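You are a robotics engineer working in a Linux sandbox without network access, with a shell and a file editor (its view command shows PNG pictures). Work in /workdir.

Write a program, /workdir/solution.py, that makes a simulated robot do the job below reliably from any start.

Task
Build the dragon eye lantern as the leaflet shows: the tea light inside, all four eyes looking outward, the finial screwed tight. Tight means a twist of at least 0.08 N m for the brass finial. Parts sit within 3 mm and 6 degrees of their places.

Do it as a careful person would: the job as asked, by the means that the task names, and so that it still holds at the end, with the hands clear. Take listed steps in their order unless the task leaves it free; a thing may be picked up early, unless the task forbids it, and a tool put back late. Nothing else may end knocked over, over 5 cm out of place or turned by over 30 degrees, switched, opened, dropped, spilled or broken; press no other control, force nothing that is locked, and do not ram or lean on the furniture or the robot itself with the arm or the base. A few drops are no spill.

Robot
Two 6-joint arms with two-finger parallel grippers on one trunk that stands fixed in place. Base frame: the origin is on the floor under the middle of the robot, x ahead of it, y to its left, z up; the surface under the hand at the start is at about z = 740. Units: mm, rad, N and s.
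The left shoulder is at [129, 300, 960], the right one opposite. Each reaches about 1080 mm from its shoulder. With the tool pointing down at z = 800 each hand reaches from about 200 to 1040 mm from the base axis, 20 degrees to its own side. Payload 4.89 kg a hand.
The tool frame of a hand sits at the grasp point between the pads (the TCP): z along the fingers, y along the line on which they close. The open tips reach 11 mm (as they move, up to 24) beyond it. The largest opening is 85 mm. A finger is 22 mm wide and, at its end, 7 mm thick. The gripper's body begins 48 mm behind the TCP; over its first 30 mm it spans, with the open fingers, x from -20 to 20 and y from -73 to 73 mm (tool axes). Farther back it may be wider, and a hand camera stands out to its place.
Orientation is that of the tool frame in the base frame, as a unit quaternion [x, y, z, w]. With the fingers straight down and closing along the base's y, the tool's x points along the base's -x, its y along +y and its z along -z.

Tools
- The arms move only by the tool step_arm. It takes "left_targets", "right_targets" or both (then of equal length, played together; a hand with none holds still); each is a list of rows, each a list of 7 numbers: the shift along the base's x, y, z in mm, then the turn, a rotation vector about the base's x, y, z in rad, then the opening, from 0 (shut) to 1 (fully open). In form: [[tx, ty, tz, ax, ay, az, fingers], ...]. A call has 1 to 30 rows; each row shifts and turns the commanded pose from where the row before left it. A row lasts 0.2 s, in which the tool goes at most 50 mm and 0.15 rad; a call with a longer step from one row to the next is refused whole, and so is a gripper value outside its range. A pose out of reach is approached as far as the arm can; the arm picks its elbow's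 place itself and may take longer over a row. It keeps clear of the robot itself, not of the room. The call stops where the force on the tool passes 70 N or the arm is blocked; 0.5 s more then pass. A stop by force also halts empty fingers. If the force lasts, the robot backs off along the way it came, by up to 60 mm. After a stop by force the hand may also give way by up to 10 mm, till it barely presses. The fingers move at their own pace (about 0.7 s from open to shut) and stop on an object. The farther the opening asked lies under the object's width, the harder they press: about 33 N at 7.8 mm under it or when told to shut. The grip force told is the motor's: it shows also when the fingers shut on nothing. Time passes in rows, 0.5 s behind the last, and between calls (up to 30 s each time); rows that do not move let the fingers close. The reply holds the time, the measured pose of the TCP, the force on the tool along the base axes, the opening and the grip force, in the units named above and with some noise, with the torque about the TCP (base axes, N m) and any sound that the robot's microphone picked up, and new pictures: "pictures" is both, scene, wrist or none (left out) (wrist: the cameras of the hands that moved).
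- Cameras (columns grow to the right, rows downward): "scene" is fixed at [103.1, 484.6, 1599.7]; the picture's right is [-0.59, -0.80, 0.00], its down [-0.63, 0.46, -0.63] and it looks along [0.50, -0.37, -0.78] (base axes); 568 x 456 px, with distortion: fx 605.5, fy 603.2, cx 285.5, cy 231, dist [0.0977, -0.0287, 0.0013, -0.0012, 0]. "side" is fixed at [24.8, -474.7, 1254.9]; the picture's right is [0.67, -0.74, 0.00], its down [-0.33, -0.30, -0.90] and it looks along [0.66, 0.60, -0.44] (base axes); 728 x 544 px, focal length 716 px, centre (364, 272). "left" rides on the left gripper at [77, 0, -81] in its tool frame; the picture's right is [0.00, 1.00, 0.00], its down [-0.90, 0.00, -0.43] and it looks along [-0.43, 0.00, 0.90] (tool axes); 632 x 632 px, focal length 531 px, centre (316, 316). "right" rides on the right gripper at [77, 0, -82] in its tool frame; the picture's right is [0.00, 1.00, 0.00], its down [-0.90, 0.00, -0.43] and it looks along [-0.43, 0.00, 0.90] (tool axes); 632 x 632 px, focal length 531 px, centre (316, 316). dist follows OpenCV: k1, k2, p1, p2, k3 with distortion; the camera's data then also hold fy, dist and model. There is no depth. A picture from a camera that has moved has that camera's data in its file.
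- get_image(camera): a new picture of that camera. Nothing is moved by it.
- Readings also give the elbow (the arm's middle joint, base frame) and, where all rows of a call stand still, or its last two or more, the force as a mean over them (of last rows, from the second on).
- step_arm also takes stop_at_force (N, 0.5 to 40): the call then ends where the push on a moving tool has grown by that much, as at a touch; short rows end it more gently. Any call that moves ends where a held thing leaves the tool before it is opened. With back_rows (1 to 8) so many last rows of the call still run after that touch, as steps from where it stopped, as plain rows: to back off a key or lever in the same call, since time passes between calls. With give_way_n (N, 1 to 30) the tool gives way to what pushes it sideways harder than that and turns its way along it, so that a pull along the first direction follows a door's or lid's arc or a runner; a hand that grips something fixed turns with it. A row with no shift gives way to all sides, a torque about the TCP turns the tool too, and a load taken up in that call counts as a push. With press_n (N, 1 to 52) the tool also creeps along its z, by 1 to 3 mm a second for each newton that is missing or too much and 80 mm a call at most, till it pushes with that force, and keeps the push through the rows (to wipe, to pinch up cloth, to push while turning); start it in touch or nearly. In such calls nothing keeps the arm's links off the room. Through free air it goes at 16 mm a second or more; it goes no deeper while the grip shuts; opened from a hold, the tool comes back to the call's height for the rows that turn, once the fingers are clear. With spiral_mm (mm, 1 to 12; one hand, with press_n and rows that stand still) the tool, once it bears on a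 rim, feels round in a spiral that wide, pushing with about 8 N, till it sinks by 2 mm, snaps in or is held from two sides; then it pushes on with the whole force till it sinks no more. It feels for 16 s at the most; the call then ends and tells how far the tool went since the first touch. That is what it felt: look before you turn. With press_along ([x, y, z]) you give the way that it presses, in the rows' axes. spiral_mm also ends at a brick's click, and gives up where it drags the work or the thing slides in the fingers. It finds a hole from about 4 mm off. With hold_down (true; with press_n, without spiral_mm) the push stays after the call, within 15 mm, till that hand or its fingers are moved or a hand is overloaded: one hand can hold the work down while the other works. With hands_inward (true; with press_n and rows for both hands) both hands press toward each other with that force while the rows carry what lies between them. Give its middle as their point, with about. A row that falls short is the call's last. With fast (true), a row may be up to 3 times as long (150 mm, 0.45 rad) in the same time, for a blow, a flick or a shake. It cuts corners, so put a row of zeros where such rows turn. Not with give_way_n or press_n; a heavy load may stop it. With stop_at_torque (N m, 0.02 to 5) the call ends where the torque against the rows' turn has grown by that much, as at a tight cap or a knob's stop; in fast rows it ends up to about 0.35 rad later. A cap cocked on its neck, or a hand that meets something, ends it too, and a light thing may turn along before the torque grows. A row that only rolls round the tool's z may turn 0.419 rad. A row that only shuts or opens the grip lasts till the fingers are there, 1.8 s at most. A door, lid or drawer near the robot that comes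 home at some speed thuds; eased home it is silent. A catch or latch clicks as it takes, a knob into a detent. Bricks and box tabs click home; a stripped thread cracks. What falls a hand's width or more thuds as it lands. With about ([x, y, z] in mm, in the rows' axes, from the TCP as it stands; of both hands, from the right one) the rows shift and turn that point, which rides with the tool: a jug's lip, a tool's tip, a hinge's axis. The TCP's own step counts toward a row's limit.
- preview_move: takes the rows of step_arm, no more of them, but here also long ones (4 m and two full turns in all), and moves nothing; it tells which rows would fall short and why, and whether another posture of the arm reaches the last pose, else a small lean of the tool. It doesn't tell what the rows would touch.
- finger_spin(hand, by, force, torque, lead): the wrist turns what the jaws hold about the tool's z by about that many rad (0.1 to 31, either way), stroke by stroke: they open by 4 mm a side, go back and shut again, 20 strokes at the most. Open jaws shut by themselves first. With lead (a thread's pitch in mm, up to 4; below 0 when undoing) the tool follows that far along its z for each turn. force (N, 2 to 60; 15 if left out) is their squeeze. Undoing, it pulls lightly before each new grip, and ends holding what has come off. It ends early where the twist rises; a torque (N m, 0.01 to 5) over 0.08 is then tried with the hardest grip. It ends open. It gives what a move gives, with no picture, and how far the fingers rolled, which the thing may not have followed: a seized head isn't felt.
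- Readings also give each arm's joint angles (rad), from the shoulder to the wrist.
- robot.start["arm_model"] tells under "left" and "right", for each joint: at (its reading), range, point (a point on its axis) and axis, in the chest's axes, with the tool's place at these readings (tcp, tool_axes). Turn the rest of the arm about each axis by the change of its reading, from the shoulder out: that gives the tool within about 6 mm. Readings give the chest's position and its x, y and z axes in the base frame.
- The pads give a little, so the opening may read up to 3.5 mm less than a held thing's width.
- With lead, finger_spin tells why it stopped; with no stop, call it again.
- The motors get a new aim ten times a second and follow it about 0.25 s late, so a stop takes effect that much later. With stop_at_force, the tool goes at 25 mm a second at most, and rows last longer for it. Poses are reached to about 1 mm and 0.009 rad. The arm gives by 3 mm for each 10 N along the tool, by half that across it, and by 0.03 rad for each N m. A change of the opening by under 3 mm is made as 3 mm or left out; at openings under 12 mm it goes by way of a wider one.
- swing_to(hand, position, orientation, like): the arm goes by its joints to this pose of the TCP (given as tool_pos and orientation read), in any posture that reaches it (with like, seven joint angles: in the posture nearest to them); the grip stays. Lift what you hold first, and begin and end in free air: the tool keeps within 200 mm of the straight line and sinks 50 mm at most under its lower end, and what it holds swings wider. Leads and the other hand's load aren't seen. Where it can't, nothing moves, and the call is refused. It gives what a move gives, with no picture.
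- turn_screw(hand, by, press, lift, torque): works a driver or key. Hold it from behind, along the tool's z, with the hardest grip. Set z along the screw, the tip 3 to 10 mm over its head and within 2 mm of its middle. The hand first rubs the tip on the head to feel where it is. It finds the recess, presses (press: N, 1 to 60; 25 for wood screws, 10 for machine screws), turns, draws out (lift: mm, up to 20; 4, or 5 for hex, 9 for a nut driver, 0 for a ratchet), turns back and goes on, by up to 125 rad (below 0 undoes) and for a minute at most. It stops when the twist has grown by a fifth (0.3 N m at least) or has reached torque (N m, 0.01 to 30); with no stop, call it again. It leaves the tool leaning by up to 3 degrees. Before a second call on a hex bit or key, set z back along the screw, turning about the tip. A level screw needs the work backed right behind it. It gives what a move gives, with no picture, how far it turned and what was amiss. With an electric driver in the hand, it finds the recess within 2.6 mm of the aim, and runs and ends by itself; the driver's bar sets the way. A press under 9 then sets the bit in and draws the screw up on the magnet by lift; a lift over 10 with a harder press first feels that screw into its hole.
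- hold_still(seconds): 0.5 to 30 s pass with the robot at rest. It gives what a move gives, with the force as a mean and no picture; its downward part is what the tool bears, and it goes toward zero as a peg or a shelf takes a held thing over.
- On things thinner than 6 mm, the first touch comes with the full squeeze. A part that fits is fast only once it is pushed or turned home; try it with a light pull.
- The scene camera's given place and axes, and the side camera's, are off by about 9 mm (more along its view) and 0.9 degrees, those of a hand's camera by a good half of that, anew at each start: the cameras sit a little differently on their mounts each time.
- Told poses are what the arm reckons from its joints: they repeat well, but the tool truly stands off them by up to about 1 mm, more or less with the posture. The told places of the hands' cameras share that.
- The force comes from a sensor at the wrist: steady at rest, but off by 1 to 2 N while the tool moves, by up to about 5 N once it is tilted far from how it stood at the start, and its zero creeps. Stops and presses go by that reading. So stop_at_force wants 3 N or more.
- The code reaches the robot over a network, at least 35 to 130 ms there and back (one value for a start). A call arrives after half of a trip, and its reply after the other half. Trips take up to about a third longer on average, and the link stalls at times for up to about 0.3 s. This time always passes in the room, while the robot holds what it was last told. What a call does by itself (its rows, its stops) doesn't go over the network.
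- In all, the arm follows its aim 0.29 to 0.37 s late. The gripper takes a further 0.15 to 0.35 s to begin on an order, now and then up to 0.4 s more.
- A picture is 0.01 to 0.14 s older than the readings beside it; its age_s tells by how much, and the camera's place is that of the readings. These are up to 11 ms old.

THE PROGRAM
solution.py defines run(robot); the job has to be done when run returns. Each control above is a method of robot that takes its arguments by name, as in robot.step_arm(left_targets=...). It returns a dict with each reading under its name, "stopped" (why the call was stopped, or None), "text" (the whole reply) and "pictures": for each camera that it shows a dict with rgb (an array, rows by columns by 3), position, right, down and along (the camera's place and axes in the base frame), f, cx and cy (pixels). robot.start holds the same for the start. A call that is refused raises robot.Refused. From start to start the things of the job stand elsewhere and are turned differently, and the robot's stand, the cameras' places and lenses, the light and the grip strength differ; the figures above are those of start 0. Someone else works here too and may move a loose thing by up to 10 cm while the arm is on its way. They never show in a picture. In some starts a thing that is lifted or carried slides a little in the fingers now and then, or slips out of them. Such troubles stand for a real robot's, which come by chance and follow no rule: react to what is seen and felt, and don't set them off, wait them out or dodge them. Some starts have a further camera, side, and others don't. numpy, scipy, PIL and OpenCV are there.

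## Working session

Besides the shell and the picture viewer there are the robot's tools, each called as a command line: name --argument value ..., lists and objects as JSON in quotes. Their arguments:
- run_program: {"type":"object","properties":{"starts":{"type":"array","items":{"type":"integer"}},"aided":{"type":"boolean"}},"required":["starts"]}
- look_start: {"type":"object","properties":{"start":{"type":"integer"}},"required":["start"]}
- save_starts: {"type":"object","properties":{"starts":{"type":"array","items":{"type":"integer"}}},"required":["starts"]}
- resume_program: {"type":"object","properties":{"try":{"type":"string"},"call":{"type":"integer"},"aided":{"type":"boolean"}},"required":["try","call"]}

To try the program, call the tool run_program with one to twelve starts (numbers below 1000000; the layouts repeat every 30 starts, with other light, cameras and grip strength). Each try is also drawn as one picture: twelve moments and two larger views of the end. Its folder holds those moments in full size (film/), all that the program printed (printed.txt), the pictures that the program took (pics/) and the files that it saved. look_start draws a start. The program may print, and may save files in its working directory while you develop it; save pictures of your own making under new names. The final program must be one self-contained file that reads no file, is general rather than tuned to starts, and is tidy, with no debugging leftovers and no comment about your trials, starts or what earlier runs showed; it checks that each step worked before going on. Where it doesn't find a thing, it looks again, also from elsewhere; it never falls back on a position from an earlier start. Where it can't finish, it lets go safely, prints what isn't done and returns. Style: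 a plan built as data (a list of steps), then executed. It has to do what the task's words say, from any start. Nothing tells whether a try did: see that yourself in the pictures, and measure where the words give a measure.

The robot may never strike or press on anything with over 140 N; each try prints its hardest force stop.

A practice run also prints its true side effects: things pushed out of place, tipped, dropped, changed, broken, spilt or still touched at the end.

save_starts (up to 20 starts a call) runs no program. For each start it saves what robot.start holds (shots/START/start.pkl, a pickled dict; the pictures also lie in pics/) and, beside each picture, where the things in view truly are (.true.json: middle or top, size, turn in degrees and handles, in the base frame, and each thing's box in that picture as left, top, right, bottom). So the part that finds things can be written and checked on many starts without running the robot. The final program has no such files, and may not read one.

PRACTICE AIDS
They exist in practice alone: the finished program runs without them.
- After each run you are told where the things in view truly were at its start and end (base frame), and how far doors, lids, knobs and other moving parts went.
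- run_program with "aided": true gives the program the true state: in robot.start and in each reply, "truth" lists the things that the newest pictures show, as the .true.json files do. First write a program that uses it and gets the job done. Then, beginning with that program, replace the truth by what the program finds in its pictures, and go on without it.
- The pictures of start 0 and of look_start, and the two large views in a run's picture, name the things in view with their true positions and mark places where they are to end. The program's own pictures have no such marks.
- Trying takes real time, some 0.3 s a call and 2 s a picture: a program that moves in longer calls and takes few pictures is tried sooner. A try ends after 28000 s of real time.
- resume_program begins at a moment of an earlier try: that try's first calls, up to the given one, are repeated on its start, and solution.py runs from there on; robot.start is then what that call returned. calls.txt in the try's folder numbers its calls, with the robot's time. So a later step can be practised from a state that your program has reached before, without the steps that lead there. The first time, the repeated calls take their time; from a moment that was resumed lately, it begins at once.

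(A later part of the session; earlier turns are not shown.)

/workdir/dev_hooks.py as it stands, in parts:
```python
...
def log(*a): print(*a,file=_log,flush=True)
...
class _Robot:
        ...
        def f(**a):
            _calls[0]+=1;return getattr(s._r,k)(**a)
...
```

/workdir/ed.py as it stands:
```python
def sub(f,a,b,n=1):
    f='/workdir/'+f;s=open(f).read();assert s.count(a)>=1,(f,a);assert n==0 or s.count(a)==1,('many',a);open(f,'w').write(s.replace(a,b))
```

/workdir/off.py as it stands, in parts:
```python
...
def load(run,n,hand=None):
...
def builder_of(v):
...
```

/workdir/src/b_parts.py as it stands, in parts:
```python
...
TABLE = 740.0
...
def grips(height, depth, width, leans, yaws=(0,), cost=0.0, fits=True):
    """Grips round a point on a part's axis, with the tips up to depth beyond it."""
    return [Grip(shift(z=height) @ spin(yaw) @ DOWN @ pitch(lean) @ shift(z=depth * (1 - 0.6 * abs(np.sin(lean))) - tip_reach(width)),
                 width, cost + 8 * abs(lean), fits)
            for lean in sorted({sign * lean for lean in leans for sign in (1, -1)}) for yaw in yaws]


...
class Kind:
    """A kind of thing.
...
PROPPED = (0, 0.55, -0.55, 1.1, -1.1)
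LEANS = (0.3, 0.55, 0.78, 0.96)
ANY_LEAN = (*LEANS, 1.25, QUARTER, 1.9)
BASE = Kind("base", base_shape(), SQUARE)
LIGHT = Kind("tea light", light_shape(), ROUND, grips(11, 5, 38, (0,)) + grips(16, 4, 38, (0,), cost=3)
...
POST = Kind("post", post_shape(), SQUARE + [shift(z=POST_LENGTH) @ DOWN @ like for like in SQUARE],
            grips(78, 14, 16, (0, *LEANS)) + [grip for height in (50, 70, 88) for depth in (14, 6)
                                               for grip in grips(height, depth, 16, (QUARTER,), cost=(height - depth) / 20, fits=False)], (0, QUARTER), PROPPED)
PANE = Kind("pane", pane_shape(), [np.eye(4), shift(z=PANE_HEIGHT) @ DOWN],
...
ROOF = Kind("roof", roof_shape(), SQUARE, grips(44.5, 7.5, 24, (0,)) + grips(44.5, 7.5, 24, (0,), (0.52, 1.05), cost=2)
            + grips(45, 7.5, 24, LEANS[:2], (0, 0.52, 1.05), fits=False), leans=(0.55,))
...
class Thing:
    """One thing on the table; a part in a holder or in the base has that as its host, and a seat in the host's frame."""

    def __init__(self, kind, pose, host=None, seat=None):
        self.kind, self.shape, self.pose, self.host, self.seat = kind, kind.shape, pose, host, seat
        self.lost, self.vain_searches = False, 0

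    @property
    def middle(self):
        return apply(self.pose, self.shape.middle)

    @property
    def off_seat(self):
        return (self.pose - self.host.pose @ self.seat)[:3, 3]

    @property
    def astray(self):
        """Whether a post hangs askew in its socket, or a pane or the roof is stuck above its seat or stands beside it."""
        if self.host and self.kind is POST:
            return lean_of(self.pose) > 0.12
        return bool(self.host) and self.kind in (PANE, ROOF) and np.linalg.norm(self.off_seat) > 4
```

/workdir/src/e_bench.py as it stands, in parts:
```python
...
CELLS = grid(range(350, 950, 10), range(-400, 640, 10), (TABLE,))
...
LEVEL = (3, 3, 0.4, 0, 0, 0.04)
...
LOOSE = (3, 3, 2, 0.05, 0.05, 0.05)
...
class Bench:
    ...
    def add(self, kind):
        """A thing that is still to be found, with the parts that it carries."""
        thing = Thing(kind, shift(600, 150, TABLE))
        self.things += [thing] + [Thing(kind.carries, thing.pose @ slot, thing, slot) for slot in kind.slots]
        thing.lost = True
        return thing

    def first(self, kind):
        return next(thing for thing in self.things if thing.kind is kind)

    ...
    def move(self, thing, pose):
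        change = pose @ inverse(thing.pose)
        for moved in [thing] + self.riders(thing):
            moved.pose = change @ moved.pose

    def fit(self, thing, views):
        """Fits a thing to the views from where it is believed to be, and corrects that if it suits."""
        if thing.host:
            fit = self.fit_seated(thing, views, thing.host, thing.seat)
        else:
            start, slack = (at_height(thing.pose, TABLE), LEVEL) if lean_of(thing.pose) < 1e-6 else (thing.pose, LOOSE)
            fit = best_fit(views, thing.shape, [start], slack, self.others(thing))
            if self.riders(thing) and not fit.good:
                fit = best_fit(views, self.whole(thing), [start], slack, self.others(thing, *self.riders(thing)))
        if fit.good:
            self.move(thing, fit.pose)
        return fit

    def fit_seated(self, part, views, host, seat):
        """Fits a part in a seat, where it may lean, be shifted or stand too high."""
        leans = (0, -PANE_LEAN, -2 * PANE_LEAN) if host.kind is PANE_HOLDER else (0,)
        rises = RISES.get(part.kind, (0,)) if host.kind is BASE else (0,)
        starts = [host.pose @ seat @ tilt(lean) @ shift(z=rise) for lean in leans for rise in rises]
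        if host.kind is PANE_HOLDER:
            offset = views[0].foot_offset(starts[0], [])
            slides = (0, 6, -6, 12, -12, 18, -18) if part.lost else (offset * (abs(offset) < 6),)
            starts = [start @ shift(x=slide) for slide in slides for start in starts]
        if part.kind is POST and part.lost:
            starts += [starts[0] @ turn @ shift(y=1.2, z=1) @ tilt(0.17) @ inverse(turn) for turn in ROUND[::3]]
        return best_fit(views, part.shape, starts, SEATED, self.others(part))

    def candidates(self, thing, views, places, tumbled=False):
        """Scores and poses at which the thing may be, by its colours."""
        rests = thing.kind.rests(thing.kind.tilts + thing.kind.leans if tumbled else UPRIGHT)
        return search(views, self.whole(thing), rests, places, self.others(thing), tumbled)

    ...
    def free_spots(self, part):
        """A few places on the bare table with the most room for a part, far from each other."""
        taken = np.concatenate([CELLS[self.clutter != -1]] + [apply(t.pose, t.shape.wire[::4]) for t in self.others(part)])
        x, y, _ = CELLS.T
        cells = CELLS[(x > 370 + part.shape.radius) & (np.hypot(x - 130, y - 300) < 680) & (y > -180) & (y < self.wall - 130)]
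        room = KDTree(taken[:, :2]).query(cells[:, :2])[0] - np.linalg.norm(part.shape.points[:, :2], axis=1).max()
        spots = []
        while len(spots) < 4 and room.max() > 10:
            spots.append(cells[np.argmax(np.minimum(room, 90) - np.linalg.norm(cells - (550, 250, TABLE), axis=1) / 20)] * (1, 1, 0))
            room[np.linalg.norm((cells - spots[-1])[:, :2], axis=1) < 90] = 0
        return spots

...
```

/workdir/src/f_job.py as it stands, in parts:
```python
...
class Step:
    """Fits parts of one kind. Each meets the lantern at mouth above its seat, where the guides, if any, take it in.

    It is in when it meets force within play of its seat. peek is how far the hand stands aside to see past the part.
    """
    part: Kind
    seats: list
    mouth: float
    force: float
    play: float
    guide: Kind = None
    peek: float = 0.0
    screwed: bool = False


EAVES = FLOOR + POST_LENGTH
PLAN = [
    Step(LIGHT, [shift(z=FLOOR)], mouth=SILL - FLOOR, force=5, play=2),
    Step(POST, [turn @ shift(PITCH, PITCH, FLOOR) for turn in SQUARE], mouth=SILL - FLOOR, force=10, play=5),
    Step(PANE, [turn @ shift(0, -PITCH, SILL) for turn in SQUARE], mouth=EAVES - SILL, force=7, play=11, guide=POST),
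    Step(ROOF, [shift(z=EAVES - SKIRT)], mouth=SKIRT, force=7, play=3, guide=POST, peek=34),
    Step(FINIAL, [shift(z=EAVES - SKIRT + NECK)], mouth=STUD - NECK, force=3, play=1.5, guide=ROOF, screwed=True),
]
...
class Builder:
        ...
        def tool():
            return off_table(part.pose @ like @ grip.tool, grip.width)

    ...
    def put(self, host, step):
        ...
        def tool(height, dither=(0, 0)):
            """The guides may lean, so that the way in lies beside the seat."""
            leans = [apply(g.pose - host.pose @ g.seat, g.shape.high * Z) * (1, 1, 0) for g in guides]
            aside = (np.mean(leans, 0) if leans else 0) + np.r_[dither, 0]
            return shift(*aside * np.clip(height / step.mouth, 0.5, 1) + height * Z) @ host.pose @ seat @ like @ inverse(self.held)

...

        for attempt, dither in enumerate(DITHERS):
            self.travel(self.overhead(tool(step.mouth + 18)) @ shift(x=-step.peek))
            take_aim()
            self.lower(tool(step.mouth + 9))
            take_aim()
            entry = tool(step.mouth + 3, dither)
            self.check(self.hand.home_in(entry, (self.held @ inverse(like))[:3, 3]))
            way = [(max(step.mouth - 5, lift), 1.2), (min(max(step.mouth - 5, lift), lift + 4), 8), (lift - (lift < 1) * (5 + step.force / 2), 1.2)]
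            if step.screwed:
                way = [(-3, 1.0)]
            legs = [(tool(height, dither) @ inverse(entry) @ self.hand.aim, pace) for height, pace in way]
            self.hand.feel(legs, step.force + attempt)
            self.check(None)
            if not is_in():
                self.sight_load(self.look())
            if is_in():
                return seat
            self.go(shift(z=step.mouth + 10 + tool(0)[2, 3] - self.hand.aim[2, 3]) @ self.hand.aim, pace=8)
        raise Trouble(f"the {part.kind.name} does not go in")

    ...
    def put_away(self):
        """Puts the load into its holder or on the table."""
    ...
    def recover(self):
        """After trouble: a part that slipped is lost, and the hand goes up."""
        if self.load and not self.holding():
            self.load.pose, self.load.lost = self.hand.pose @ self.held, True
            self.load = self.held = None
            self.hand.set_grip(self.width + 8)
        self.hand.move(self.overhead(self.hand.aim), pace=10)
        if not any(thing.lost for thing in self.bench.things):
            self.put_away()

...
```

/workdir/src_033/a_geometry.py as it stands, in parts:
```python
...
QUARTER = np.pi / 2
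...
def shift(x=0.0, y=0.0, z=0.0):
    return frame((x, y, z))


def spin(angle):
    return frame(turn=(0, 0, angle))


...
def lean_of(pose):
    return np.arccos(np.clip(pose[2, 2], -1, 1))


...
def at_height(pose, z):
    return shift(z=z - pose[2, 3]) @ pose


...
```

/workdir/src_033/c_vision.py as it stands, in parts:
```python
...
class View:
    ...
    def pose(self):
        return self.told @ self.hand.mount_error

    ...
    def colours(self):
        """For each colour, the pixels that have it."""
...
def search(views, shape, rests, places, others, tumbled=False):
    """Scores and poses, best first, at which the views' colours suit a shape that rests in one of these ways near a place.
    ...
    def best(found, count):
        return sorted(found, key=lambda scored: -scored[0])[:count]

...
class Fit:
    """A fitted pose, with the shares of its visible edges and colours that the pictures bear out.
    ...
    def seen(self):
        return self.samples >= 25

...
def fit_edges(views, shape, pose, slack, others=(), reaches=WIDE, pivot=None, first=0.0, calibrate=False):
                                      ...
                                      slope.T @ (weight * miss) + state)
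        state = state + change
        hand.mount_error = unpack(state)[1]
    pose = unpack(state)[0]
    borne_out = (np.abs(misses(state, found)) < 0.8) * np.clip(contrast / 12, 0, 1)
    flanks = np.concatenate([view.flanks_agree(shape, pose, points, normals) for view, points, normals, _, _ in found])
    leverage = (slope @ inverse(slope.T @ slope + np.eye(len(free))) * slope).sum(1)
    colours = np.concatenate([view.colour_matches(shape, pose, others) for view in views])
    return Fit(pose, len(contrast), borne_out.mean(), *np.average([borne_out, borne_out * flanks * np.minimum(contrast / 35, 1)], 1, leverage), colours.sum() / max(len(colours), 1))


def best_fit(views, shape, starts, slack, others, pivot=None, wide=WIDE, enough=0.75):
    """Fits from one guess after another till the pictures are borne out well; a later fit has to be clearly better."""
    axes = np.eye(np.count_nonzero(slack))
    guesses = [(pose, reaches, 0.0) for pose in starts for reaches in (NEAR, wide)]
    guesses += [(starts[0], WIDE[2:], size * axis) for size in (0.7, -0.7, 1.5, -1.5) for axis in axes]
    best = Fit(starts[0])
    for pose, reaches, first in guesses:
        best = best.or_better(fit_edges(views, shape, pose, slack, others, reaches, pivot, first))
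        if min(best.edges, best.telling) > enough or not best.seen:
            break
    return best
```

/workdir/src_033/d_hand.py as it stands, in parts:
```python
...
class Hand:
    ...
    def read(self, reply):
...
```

```bash
cd /workdir && cat > e1.py <<'EOF'
from ed import sub
sub('src/e_bench.py','''        if thing.host:
            fit = self.fit_seated(thing, views, thing.host, thing.seat)
        else:
            start, slack = (at_height(thing.pose, TABLE), LEVEL) if lean_of(thing.pose) < 1e-6 else (thing.pose, LOOSE)
            fit = best_fit(views, thing.shape, [start], slack, self.others(thing))
            if self.riders(thing) and not fit.good:
                fit = best_fit(views, self.whole(thing), [start], slack, self.others(thing, *self.riders(thing)))
        if fit.good:
            self.move(thing, fit.pose)
        return fit
''','''        if thing.host:
            fit = self.fit_seated(thing, views, thing.host, thing.seat)
        elif lean_of(thing.pose) < 1e-6:
            fit = self.fit_standing(thing, views)
        else:
            fit = best_fit(views, thing.shape, [thing.pose], LOOSE, self.others(thing))
        if fit.good:
            self.move(thing, fit.pose)
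        return fit

    def fit_standing(self, thing, views):
        """Fits a thing that stands on the table; where that is not convincing, it may have been shifted a little."""
        start, riders = at_height(thing.pose, TABLE), self.riders(thing)
        fit = best_fit(views, thing.shape, [start], LEVEL, self.others(thing))
        if fit.seen and fit.edges > 0.68 and fit.good:
            return fit
        whole, others = self.whole(thing), self.others(thing, *riders)
        if riders and not fit.good:
            fit = best_fit(views, whole, [start], LEVEL, others)
        if fit.seen:
            nearby = search(views, whole, [start @ spin(turn) for turn in (0, 0.2, -0.2)], [0 * Z], others)
            shifted = best_fit(views, whole, [pose for _, pose in nearby[:3]], LEVEL, others)
            if shifted.good and shifted.edges > max(fit.edges + 0.15, 0.6):
                return shifted
        return fit
''')
sub('src/e_bench.py','''        return search(views, self.whole(thing), rests''','''        if self.riders(thing):
            rests = [rest @ like for rest in rests for like in thing.kind.likes]
        return search(views, self.whole(thing), rests''')
sub('src/e_bench.py','''        x, y, _ = CELLS.T
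        cells =''','''        for thing in self.things:
            if thing.lost:
                taken = np.r_[taken, CELLS[np.linalg.norm((CELLS - thing.middle)[:, :2], axis=1) < thing.shape.radius + 60]]
        x, y, _ = CELLS.T
        cells =''')
sub('src/f_job.py','''        """After trouble: a part that slipped is lost, and the hand goes up."""''','''        """After trouble: a part that slipped is lost, and the hand goes up. The roof would hide what is to be sought."""''')
sub('src/f_job.py','''        if not any(thing.lost for thing in self.bench.things):
            self.put_away()''','''        if self.load is self.bench.first(ROOF) or not any(thing.lost for thing in self.bench.things):
            self.put_away()''')
EOF
python e1.py; sed -i 's/if fit.seen and fit.edges > 0.68 and fit.good:/if fit.good and fit.edges > 0.68:/' src/e_bench.py
cat > t_host.py <<'EOF'
# dev-only: replays fits of standing things with a falsified start
exec(open('off.py').read())
import re,multiprocessing as mp
def eps(pat):
    out=[]
    for R in sorted(glob.glob('runs/'+pat)):
        n=None;ctx=''
        for l in open(R+'/log.txt'):
            if l.startswith(('PICK','PUT','FIND')): ctx=l[:3];seen=set()
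            m=re.match(r'\s+look (\d+)',l)
            if m: n=int(m[1])
            m=re.match(r'\s+fit ([a-z ]+) n(\d+) e([\d.]+) t([\d.]+) c([\d.]+)( BAD| unseen)?',l)
            if m and ctx in('PIC','PUT') and not m[6] and m[1] not in seen and (m[1] in('base','post holder','pane holder') or ctx=='PIC' and m[1] in('roof','finial','tea light')):
                seen.add(m[1]);out.append((R,n,m[1],float(m[3])))
    return out
def job(a):
    R,n,kind,e=a;v=load(R,n);b=builder_of(v);th=[t for t in b.bench.things if t.kind.name==kind][0]
    if th.host: return None
    p0=th.pose.copy();t0=time.time();f=b.bench.fit(th,[v]);ref=th.pose.copy();d0=np.linalg.norm((ref-p0)[:2,3]);rng=np.random.default_rng(n);res=[]
    for d in (8,14,25):
        an=rng.uniform(0,6.28);b.bench.move(th,shift(d*np.cos(an),d*np.sin(an))@ref@spin(rng.uniform(-.1,.1)))
        g=b.bench.fit(th,[v]);res.append('lost' if not g.good else 'ok' if np.linalg.norm((th.pose-ref)[:2,3])<1.2 else f'WRONG({np.linalg.norm((th.pose-ref)[:2,3]):.0f},e{g.edges:.2f})')
    return kind,R[-11:],n,e,round(f.edges,2),round(d0,1),res,round(time.time()-t0)
if __name__=='__main__':
    E=eps(sys.argv[1]);E=[e for i,e in enumerate(E) if e[3]<.7 or i%int(sys.argv[2])==0];C=collections.Counter()
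    with mp.Pool(2) as P:
        for r in P.imap(job,E):
            if r:
                for x in r[6]: C[r[0],x[:5]]+=1
                if r[5]>3 or any('WR' in x for x in r[6]) or abs(r[3]-r[4])>.1: print(r,flush=True)
    print(sorted(C.items()))
EOF
export OMP_NUM_THREADS=1; time python t_host.py '030_*' 2
```

```text
('post holder', '030_start12', 17, 0.89, np.float32(0.9), np.float64(0.9), ['ok', 'WRONG(2,e0.74)', 'ok'], 7)
('post holder', '030_start12', 22, 0.95, np.float32(0.95), np.float64(0.3), ['ok', 'ok', 'WRONG(3,e0.73)'], 6)
('post holder', '030_start12', 30, 0.96, np.float32(0.96), np.float64(0.4), ['WRONG(3,e0.75)', 'ok', 'WRONG(48,e0.74)'], 5)
('post holder', '030_start12', 35, 0.98, np.float32(0.98), np.float64(0.1), ['WRONG(5,e0.76)', 'ok', 'ok'], 2)
('base', '030_start12', 72, 0.92, np.float32(0.94), np.float64(0.1), ['ok', 'ok', 'WRONG(25,e0.82)'], 5)
('post holder', '030_start19', 20, 0.8, np.float32(0.8), np.float64(0.6), ['WRONG(6,e0.52)', 'WRONG(3,e0.65)', 'WRONG(3,e0.65)'], 9)
('post holder', '030_start19', 25, 0.87, np.float32(0.9), np.float64(0.2), ['WRONG(2,e0.69)', 'ok', 'ok'], 5)
('post holder', '030_start19', 35, 0.98, np.float32(0.98), np.float64(0.2), ['WRONG(6,e0.72)', 'ok', 'ok'], 2)
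('pane holder', '030_start19', 40, 0.67, np.float32(0.79), np.float64(1.6), ['ok', 'ok', 'ok'], 7)
('pane holder', '030_start19', 45, 0.69, np.float32(0.75), np.float64(1.2), ['WRONG(5,e0.57)', 'ok', 'ok'], 7)
('finial', '030_start19', 66, 0.79, np.float32(0.95), np.float64(0.6), ['ok', 'ok', 'ok'], 1)
('base', '030_start21', 63, 0.57, np.float32(0.59), np.float64(0.4), ['lost', 'WRONG(14,e0.43)', 'lost'], 19)
('post holder', '030_start23', 22, 0.86, np.float32(0.91), np.float64(0.2), ['ok', 'WRONG(4,e0.64)', 'WRONG(3,e0.70)'], 6)
('post holder', '030_start23', 27, 0.96, np.float32(0.95), np.float64(0.2), ['WRONG(6,e0.61)', 'ok', 'WRONG(3,e0.71)'], 5)
('pane holder', '030_start23', 54, 0.84, np.float32(0.85), np.float64(2.5), ['WRONG(1,e0.77)', 'WRONG(1,e0.77)', 'WRONG(1,e0.77)'], 3)
('post holder', '030_start24', 27, 0.93, np.float32(0.93), np.float64(0.5), ['WRONG(48,e0.71)', 'ok', 'lost'], 6)
('pane holder', '030_start24', 52, 0.68, np.float32(0.68), np.float64(0.6), ['WRONG(6,e0.49)', 'ok', 'ok'], 5)
('post holder', '030_start25', 41, 0.97, np.float32(0.97), np.float64(0.2), ['WRONG(7,e0.68)', 'ok', 'ok'], 2)
('post holder', '030_start26', 17, 0.88, np.float32(0.87), np.float64(0.7), ['WRONG(2,e0.76)', 'WRONG(13,e0.65)', 'WRONG(2,e0.72)'], 4)
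('post holder', '030_start26', 22, 0.9, np.float32(0.9), np.float64(2.2), ['ok', 'WRONG(13,e0.70)', 'ok'], 4)
('post holder', '030_start26', 27, 0.9, np.float32(0.9), np.float64(0.5), ['WRONG(6,e0.71)', 'WRONG(15,e0.64)', 'ok'], 4)
('post holder', '030_start26', 32, 0.91, np.float32(0.9), np.float64(0.4), ['WRONG(8,e0.60)', 'ok', 'ok'], 4)
('pane holder', '030_start26', 37, 0.78, np.float32(0.73), np.float64(2.3), ['ok', 'WRONG(15,e0.60)', 'ok'], 7)
('pane holder', '030_start26', 42, 0.83, np.float32(0.82), np.float64(0.8), ['WRONG(3,e0.62)', 'ok', 'ok'], 7)
('base', '030_start27', 60, 0.61, np.float32(0.61), np.float64(0.3), ['lost', 'lost', 'WRONG(22,e0.44)'], 14)
('base', '030_start27', 66, 0.82, np.float32(0.82), np.float64(0.1), ['WRONG(10,e0.66)', 'WRONG(12,e0.56)', 'lost'], 12)
('base', '030_start28', 69, 0.85, np.float32(0.83), np.float64(0.1), ['WRONG(6,e0.93)', 'ok', 'lost'], 10)
('base', '030_start29', 54, 0.83, np.float32(0.84), np.float64(1.2), ['WRONG(3,e0.68)', 'ok', 'ok'], 9)
[(('base', 'WRONG'), 7), (('base', 'lost'), 12), (('base', 'ok'), 173), (('finial', 'ok'), 18), (('pane holder', 'WRONG'), 7), (('pane holder', 'lost'), 3), (('pane holder', 'ok'), 83), (('post holder', 'WRONG'), 23), (('post holder', 'lost'), 1), (('post holder', 'ok'), 60), (('roof', 'ok'), 18), (('tea light', 'ok'), 21)]
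real	6m16.510s
user	11m58.152s
sys	0m26.551s
```

```bash
cd /workdir && cat > e1.py <<'EOF'
from ed import sub
sub('src/c_vision.py','''    @property
    def merit(self):''','''    @property
    def support(self):
        return min(self.edges, self.telling)

    @property
    def merit(self):''')
sub('src/c_vision.py','if min(best.edges, best.telling) > enough','if best.support > enough')
sub('src/e_bench.py','if fit.good and fit.edges > 0.68:','if fit.good and fit.support > 0.7:')
sub('src/e_bench.py','shifted.edges > max(fit.edges + 0.15, 0.6)','shifted.support > max(fit.support + 0.12, 0.6)')
sub('src/c_vision.py','''    return Fit(pose, len(contrast), borne_out.mean(), *np.average([borne_out, borne_out * flanks * np.minimum(contrast / 35, 1)], 1, leverage), colours.sum() / max(len(colours), 1))''',
'''    telling, flanked = np.average([borne_out, borne_out * flanks * np.minimum(contrast / 35, 1)], 1, leverage)
    return Fit(pose, len(contrast), borne_out.mean(), telling, flanked, colours.sum() / max(len(colours), 1))''')
sub('src/b_parts.py','''            grips(78, 14, 16, (0, *LEANS)) + [grip for height in (50, 70, 88) for depth in (14, 6)
                                               for grip in grips(height, depth, 16, (QUARTER,), cost=(height - depth) / 20, fits=False)], (0, QUARTER), PROPPED)''',
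'''            grips(78, 14, 16, (0, *LEANS)) + ACROSS_POST, (0, QUARTER), PROPPED)''')
sub('src/b_parts.py','''BASE = Kind(''','''ACROSS_POST = [grip for height in (50, 70, 88) for depth in (14, 6)
               for grip in grips(height, depth, 16, (QUARTER,), cost=(height - depth) / 20, fits=False)]
BASE = Kind(''')
sub('src/f_job.py','''            way = [(max(step.mouth - 5, lift), 1.2), (min(max(step.mouth - 5, lift), lift + 4), 8), (lift - (lift < 1) * (5 + step.force / 2), 1.2)]
            if step.screwed:
                way = [(-3, 1.0)]
            legs = [(tool(height, dither) @ inverse(entry) @ self.hand.aim, pace) for height, pace in way]
''','''            legs = [(tool(height, dither) @ inverse(entry) @ self.hand.aim, pace) for height, pace in step.way_in(lift)]
''')
sub('src/f_job.py','''    screwed: bool = False

''','''    screwed: bool = False

    def way_in(self, lift):
        """Heights above the seat, each with its pace: slowly into the mouth and onto the seat, unless let go above it."""
        if self.screwed:
            return [(-3, 1.0)]
        inside = max(self.mouth - 5, lift)
        return [(inside, 1.2), (min(inside, lift + 4), 8), (lift or -5 - self.force / 2, 1.2)]

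''')
EOF
python e1.py; ./build.sh; awk 'length>135' src/*.py | cut -c1-170
```

```text
        room = min(25, joints[:, 2].min() - TABLE - 65, self.wall - max(joints[:, 1].max() + 65, apply(tool, shape.points)[:, 1].max()))
            room = min(gap(shape, tool, thing.shape, thing.pose, room), thing.shape.distance(apply(inverse(thing.pose), joints), 90) - 65)
```

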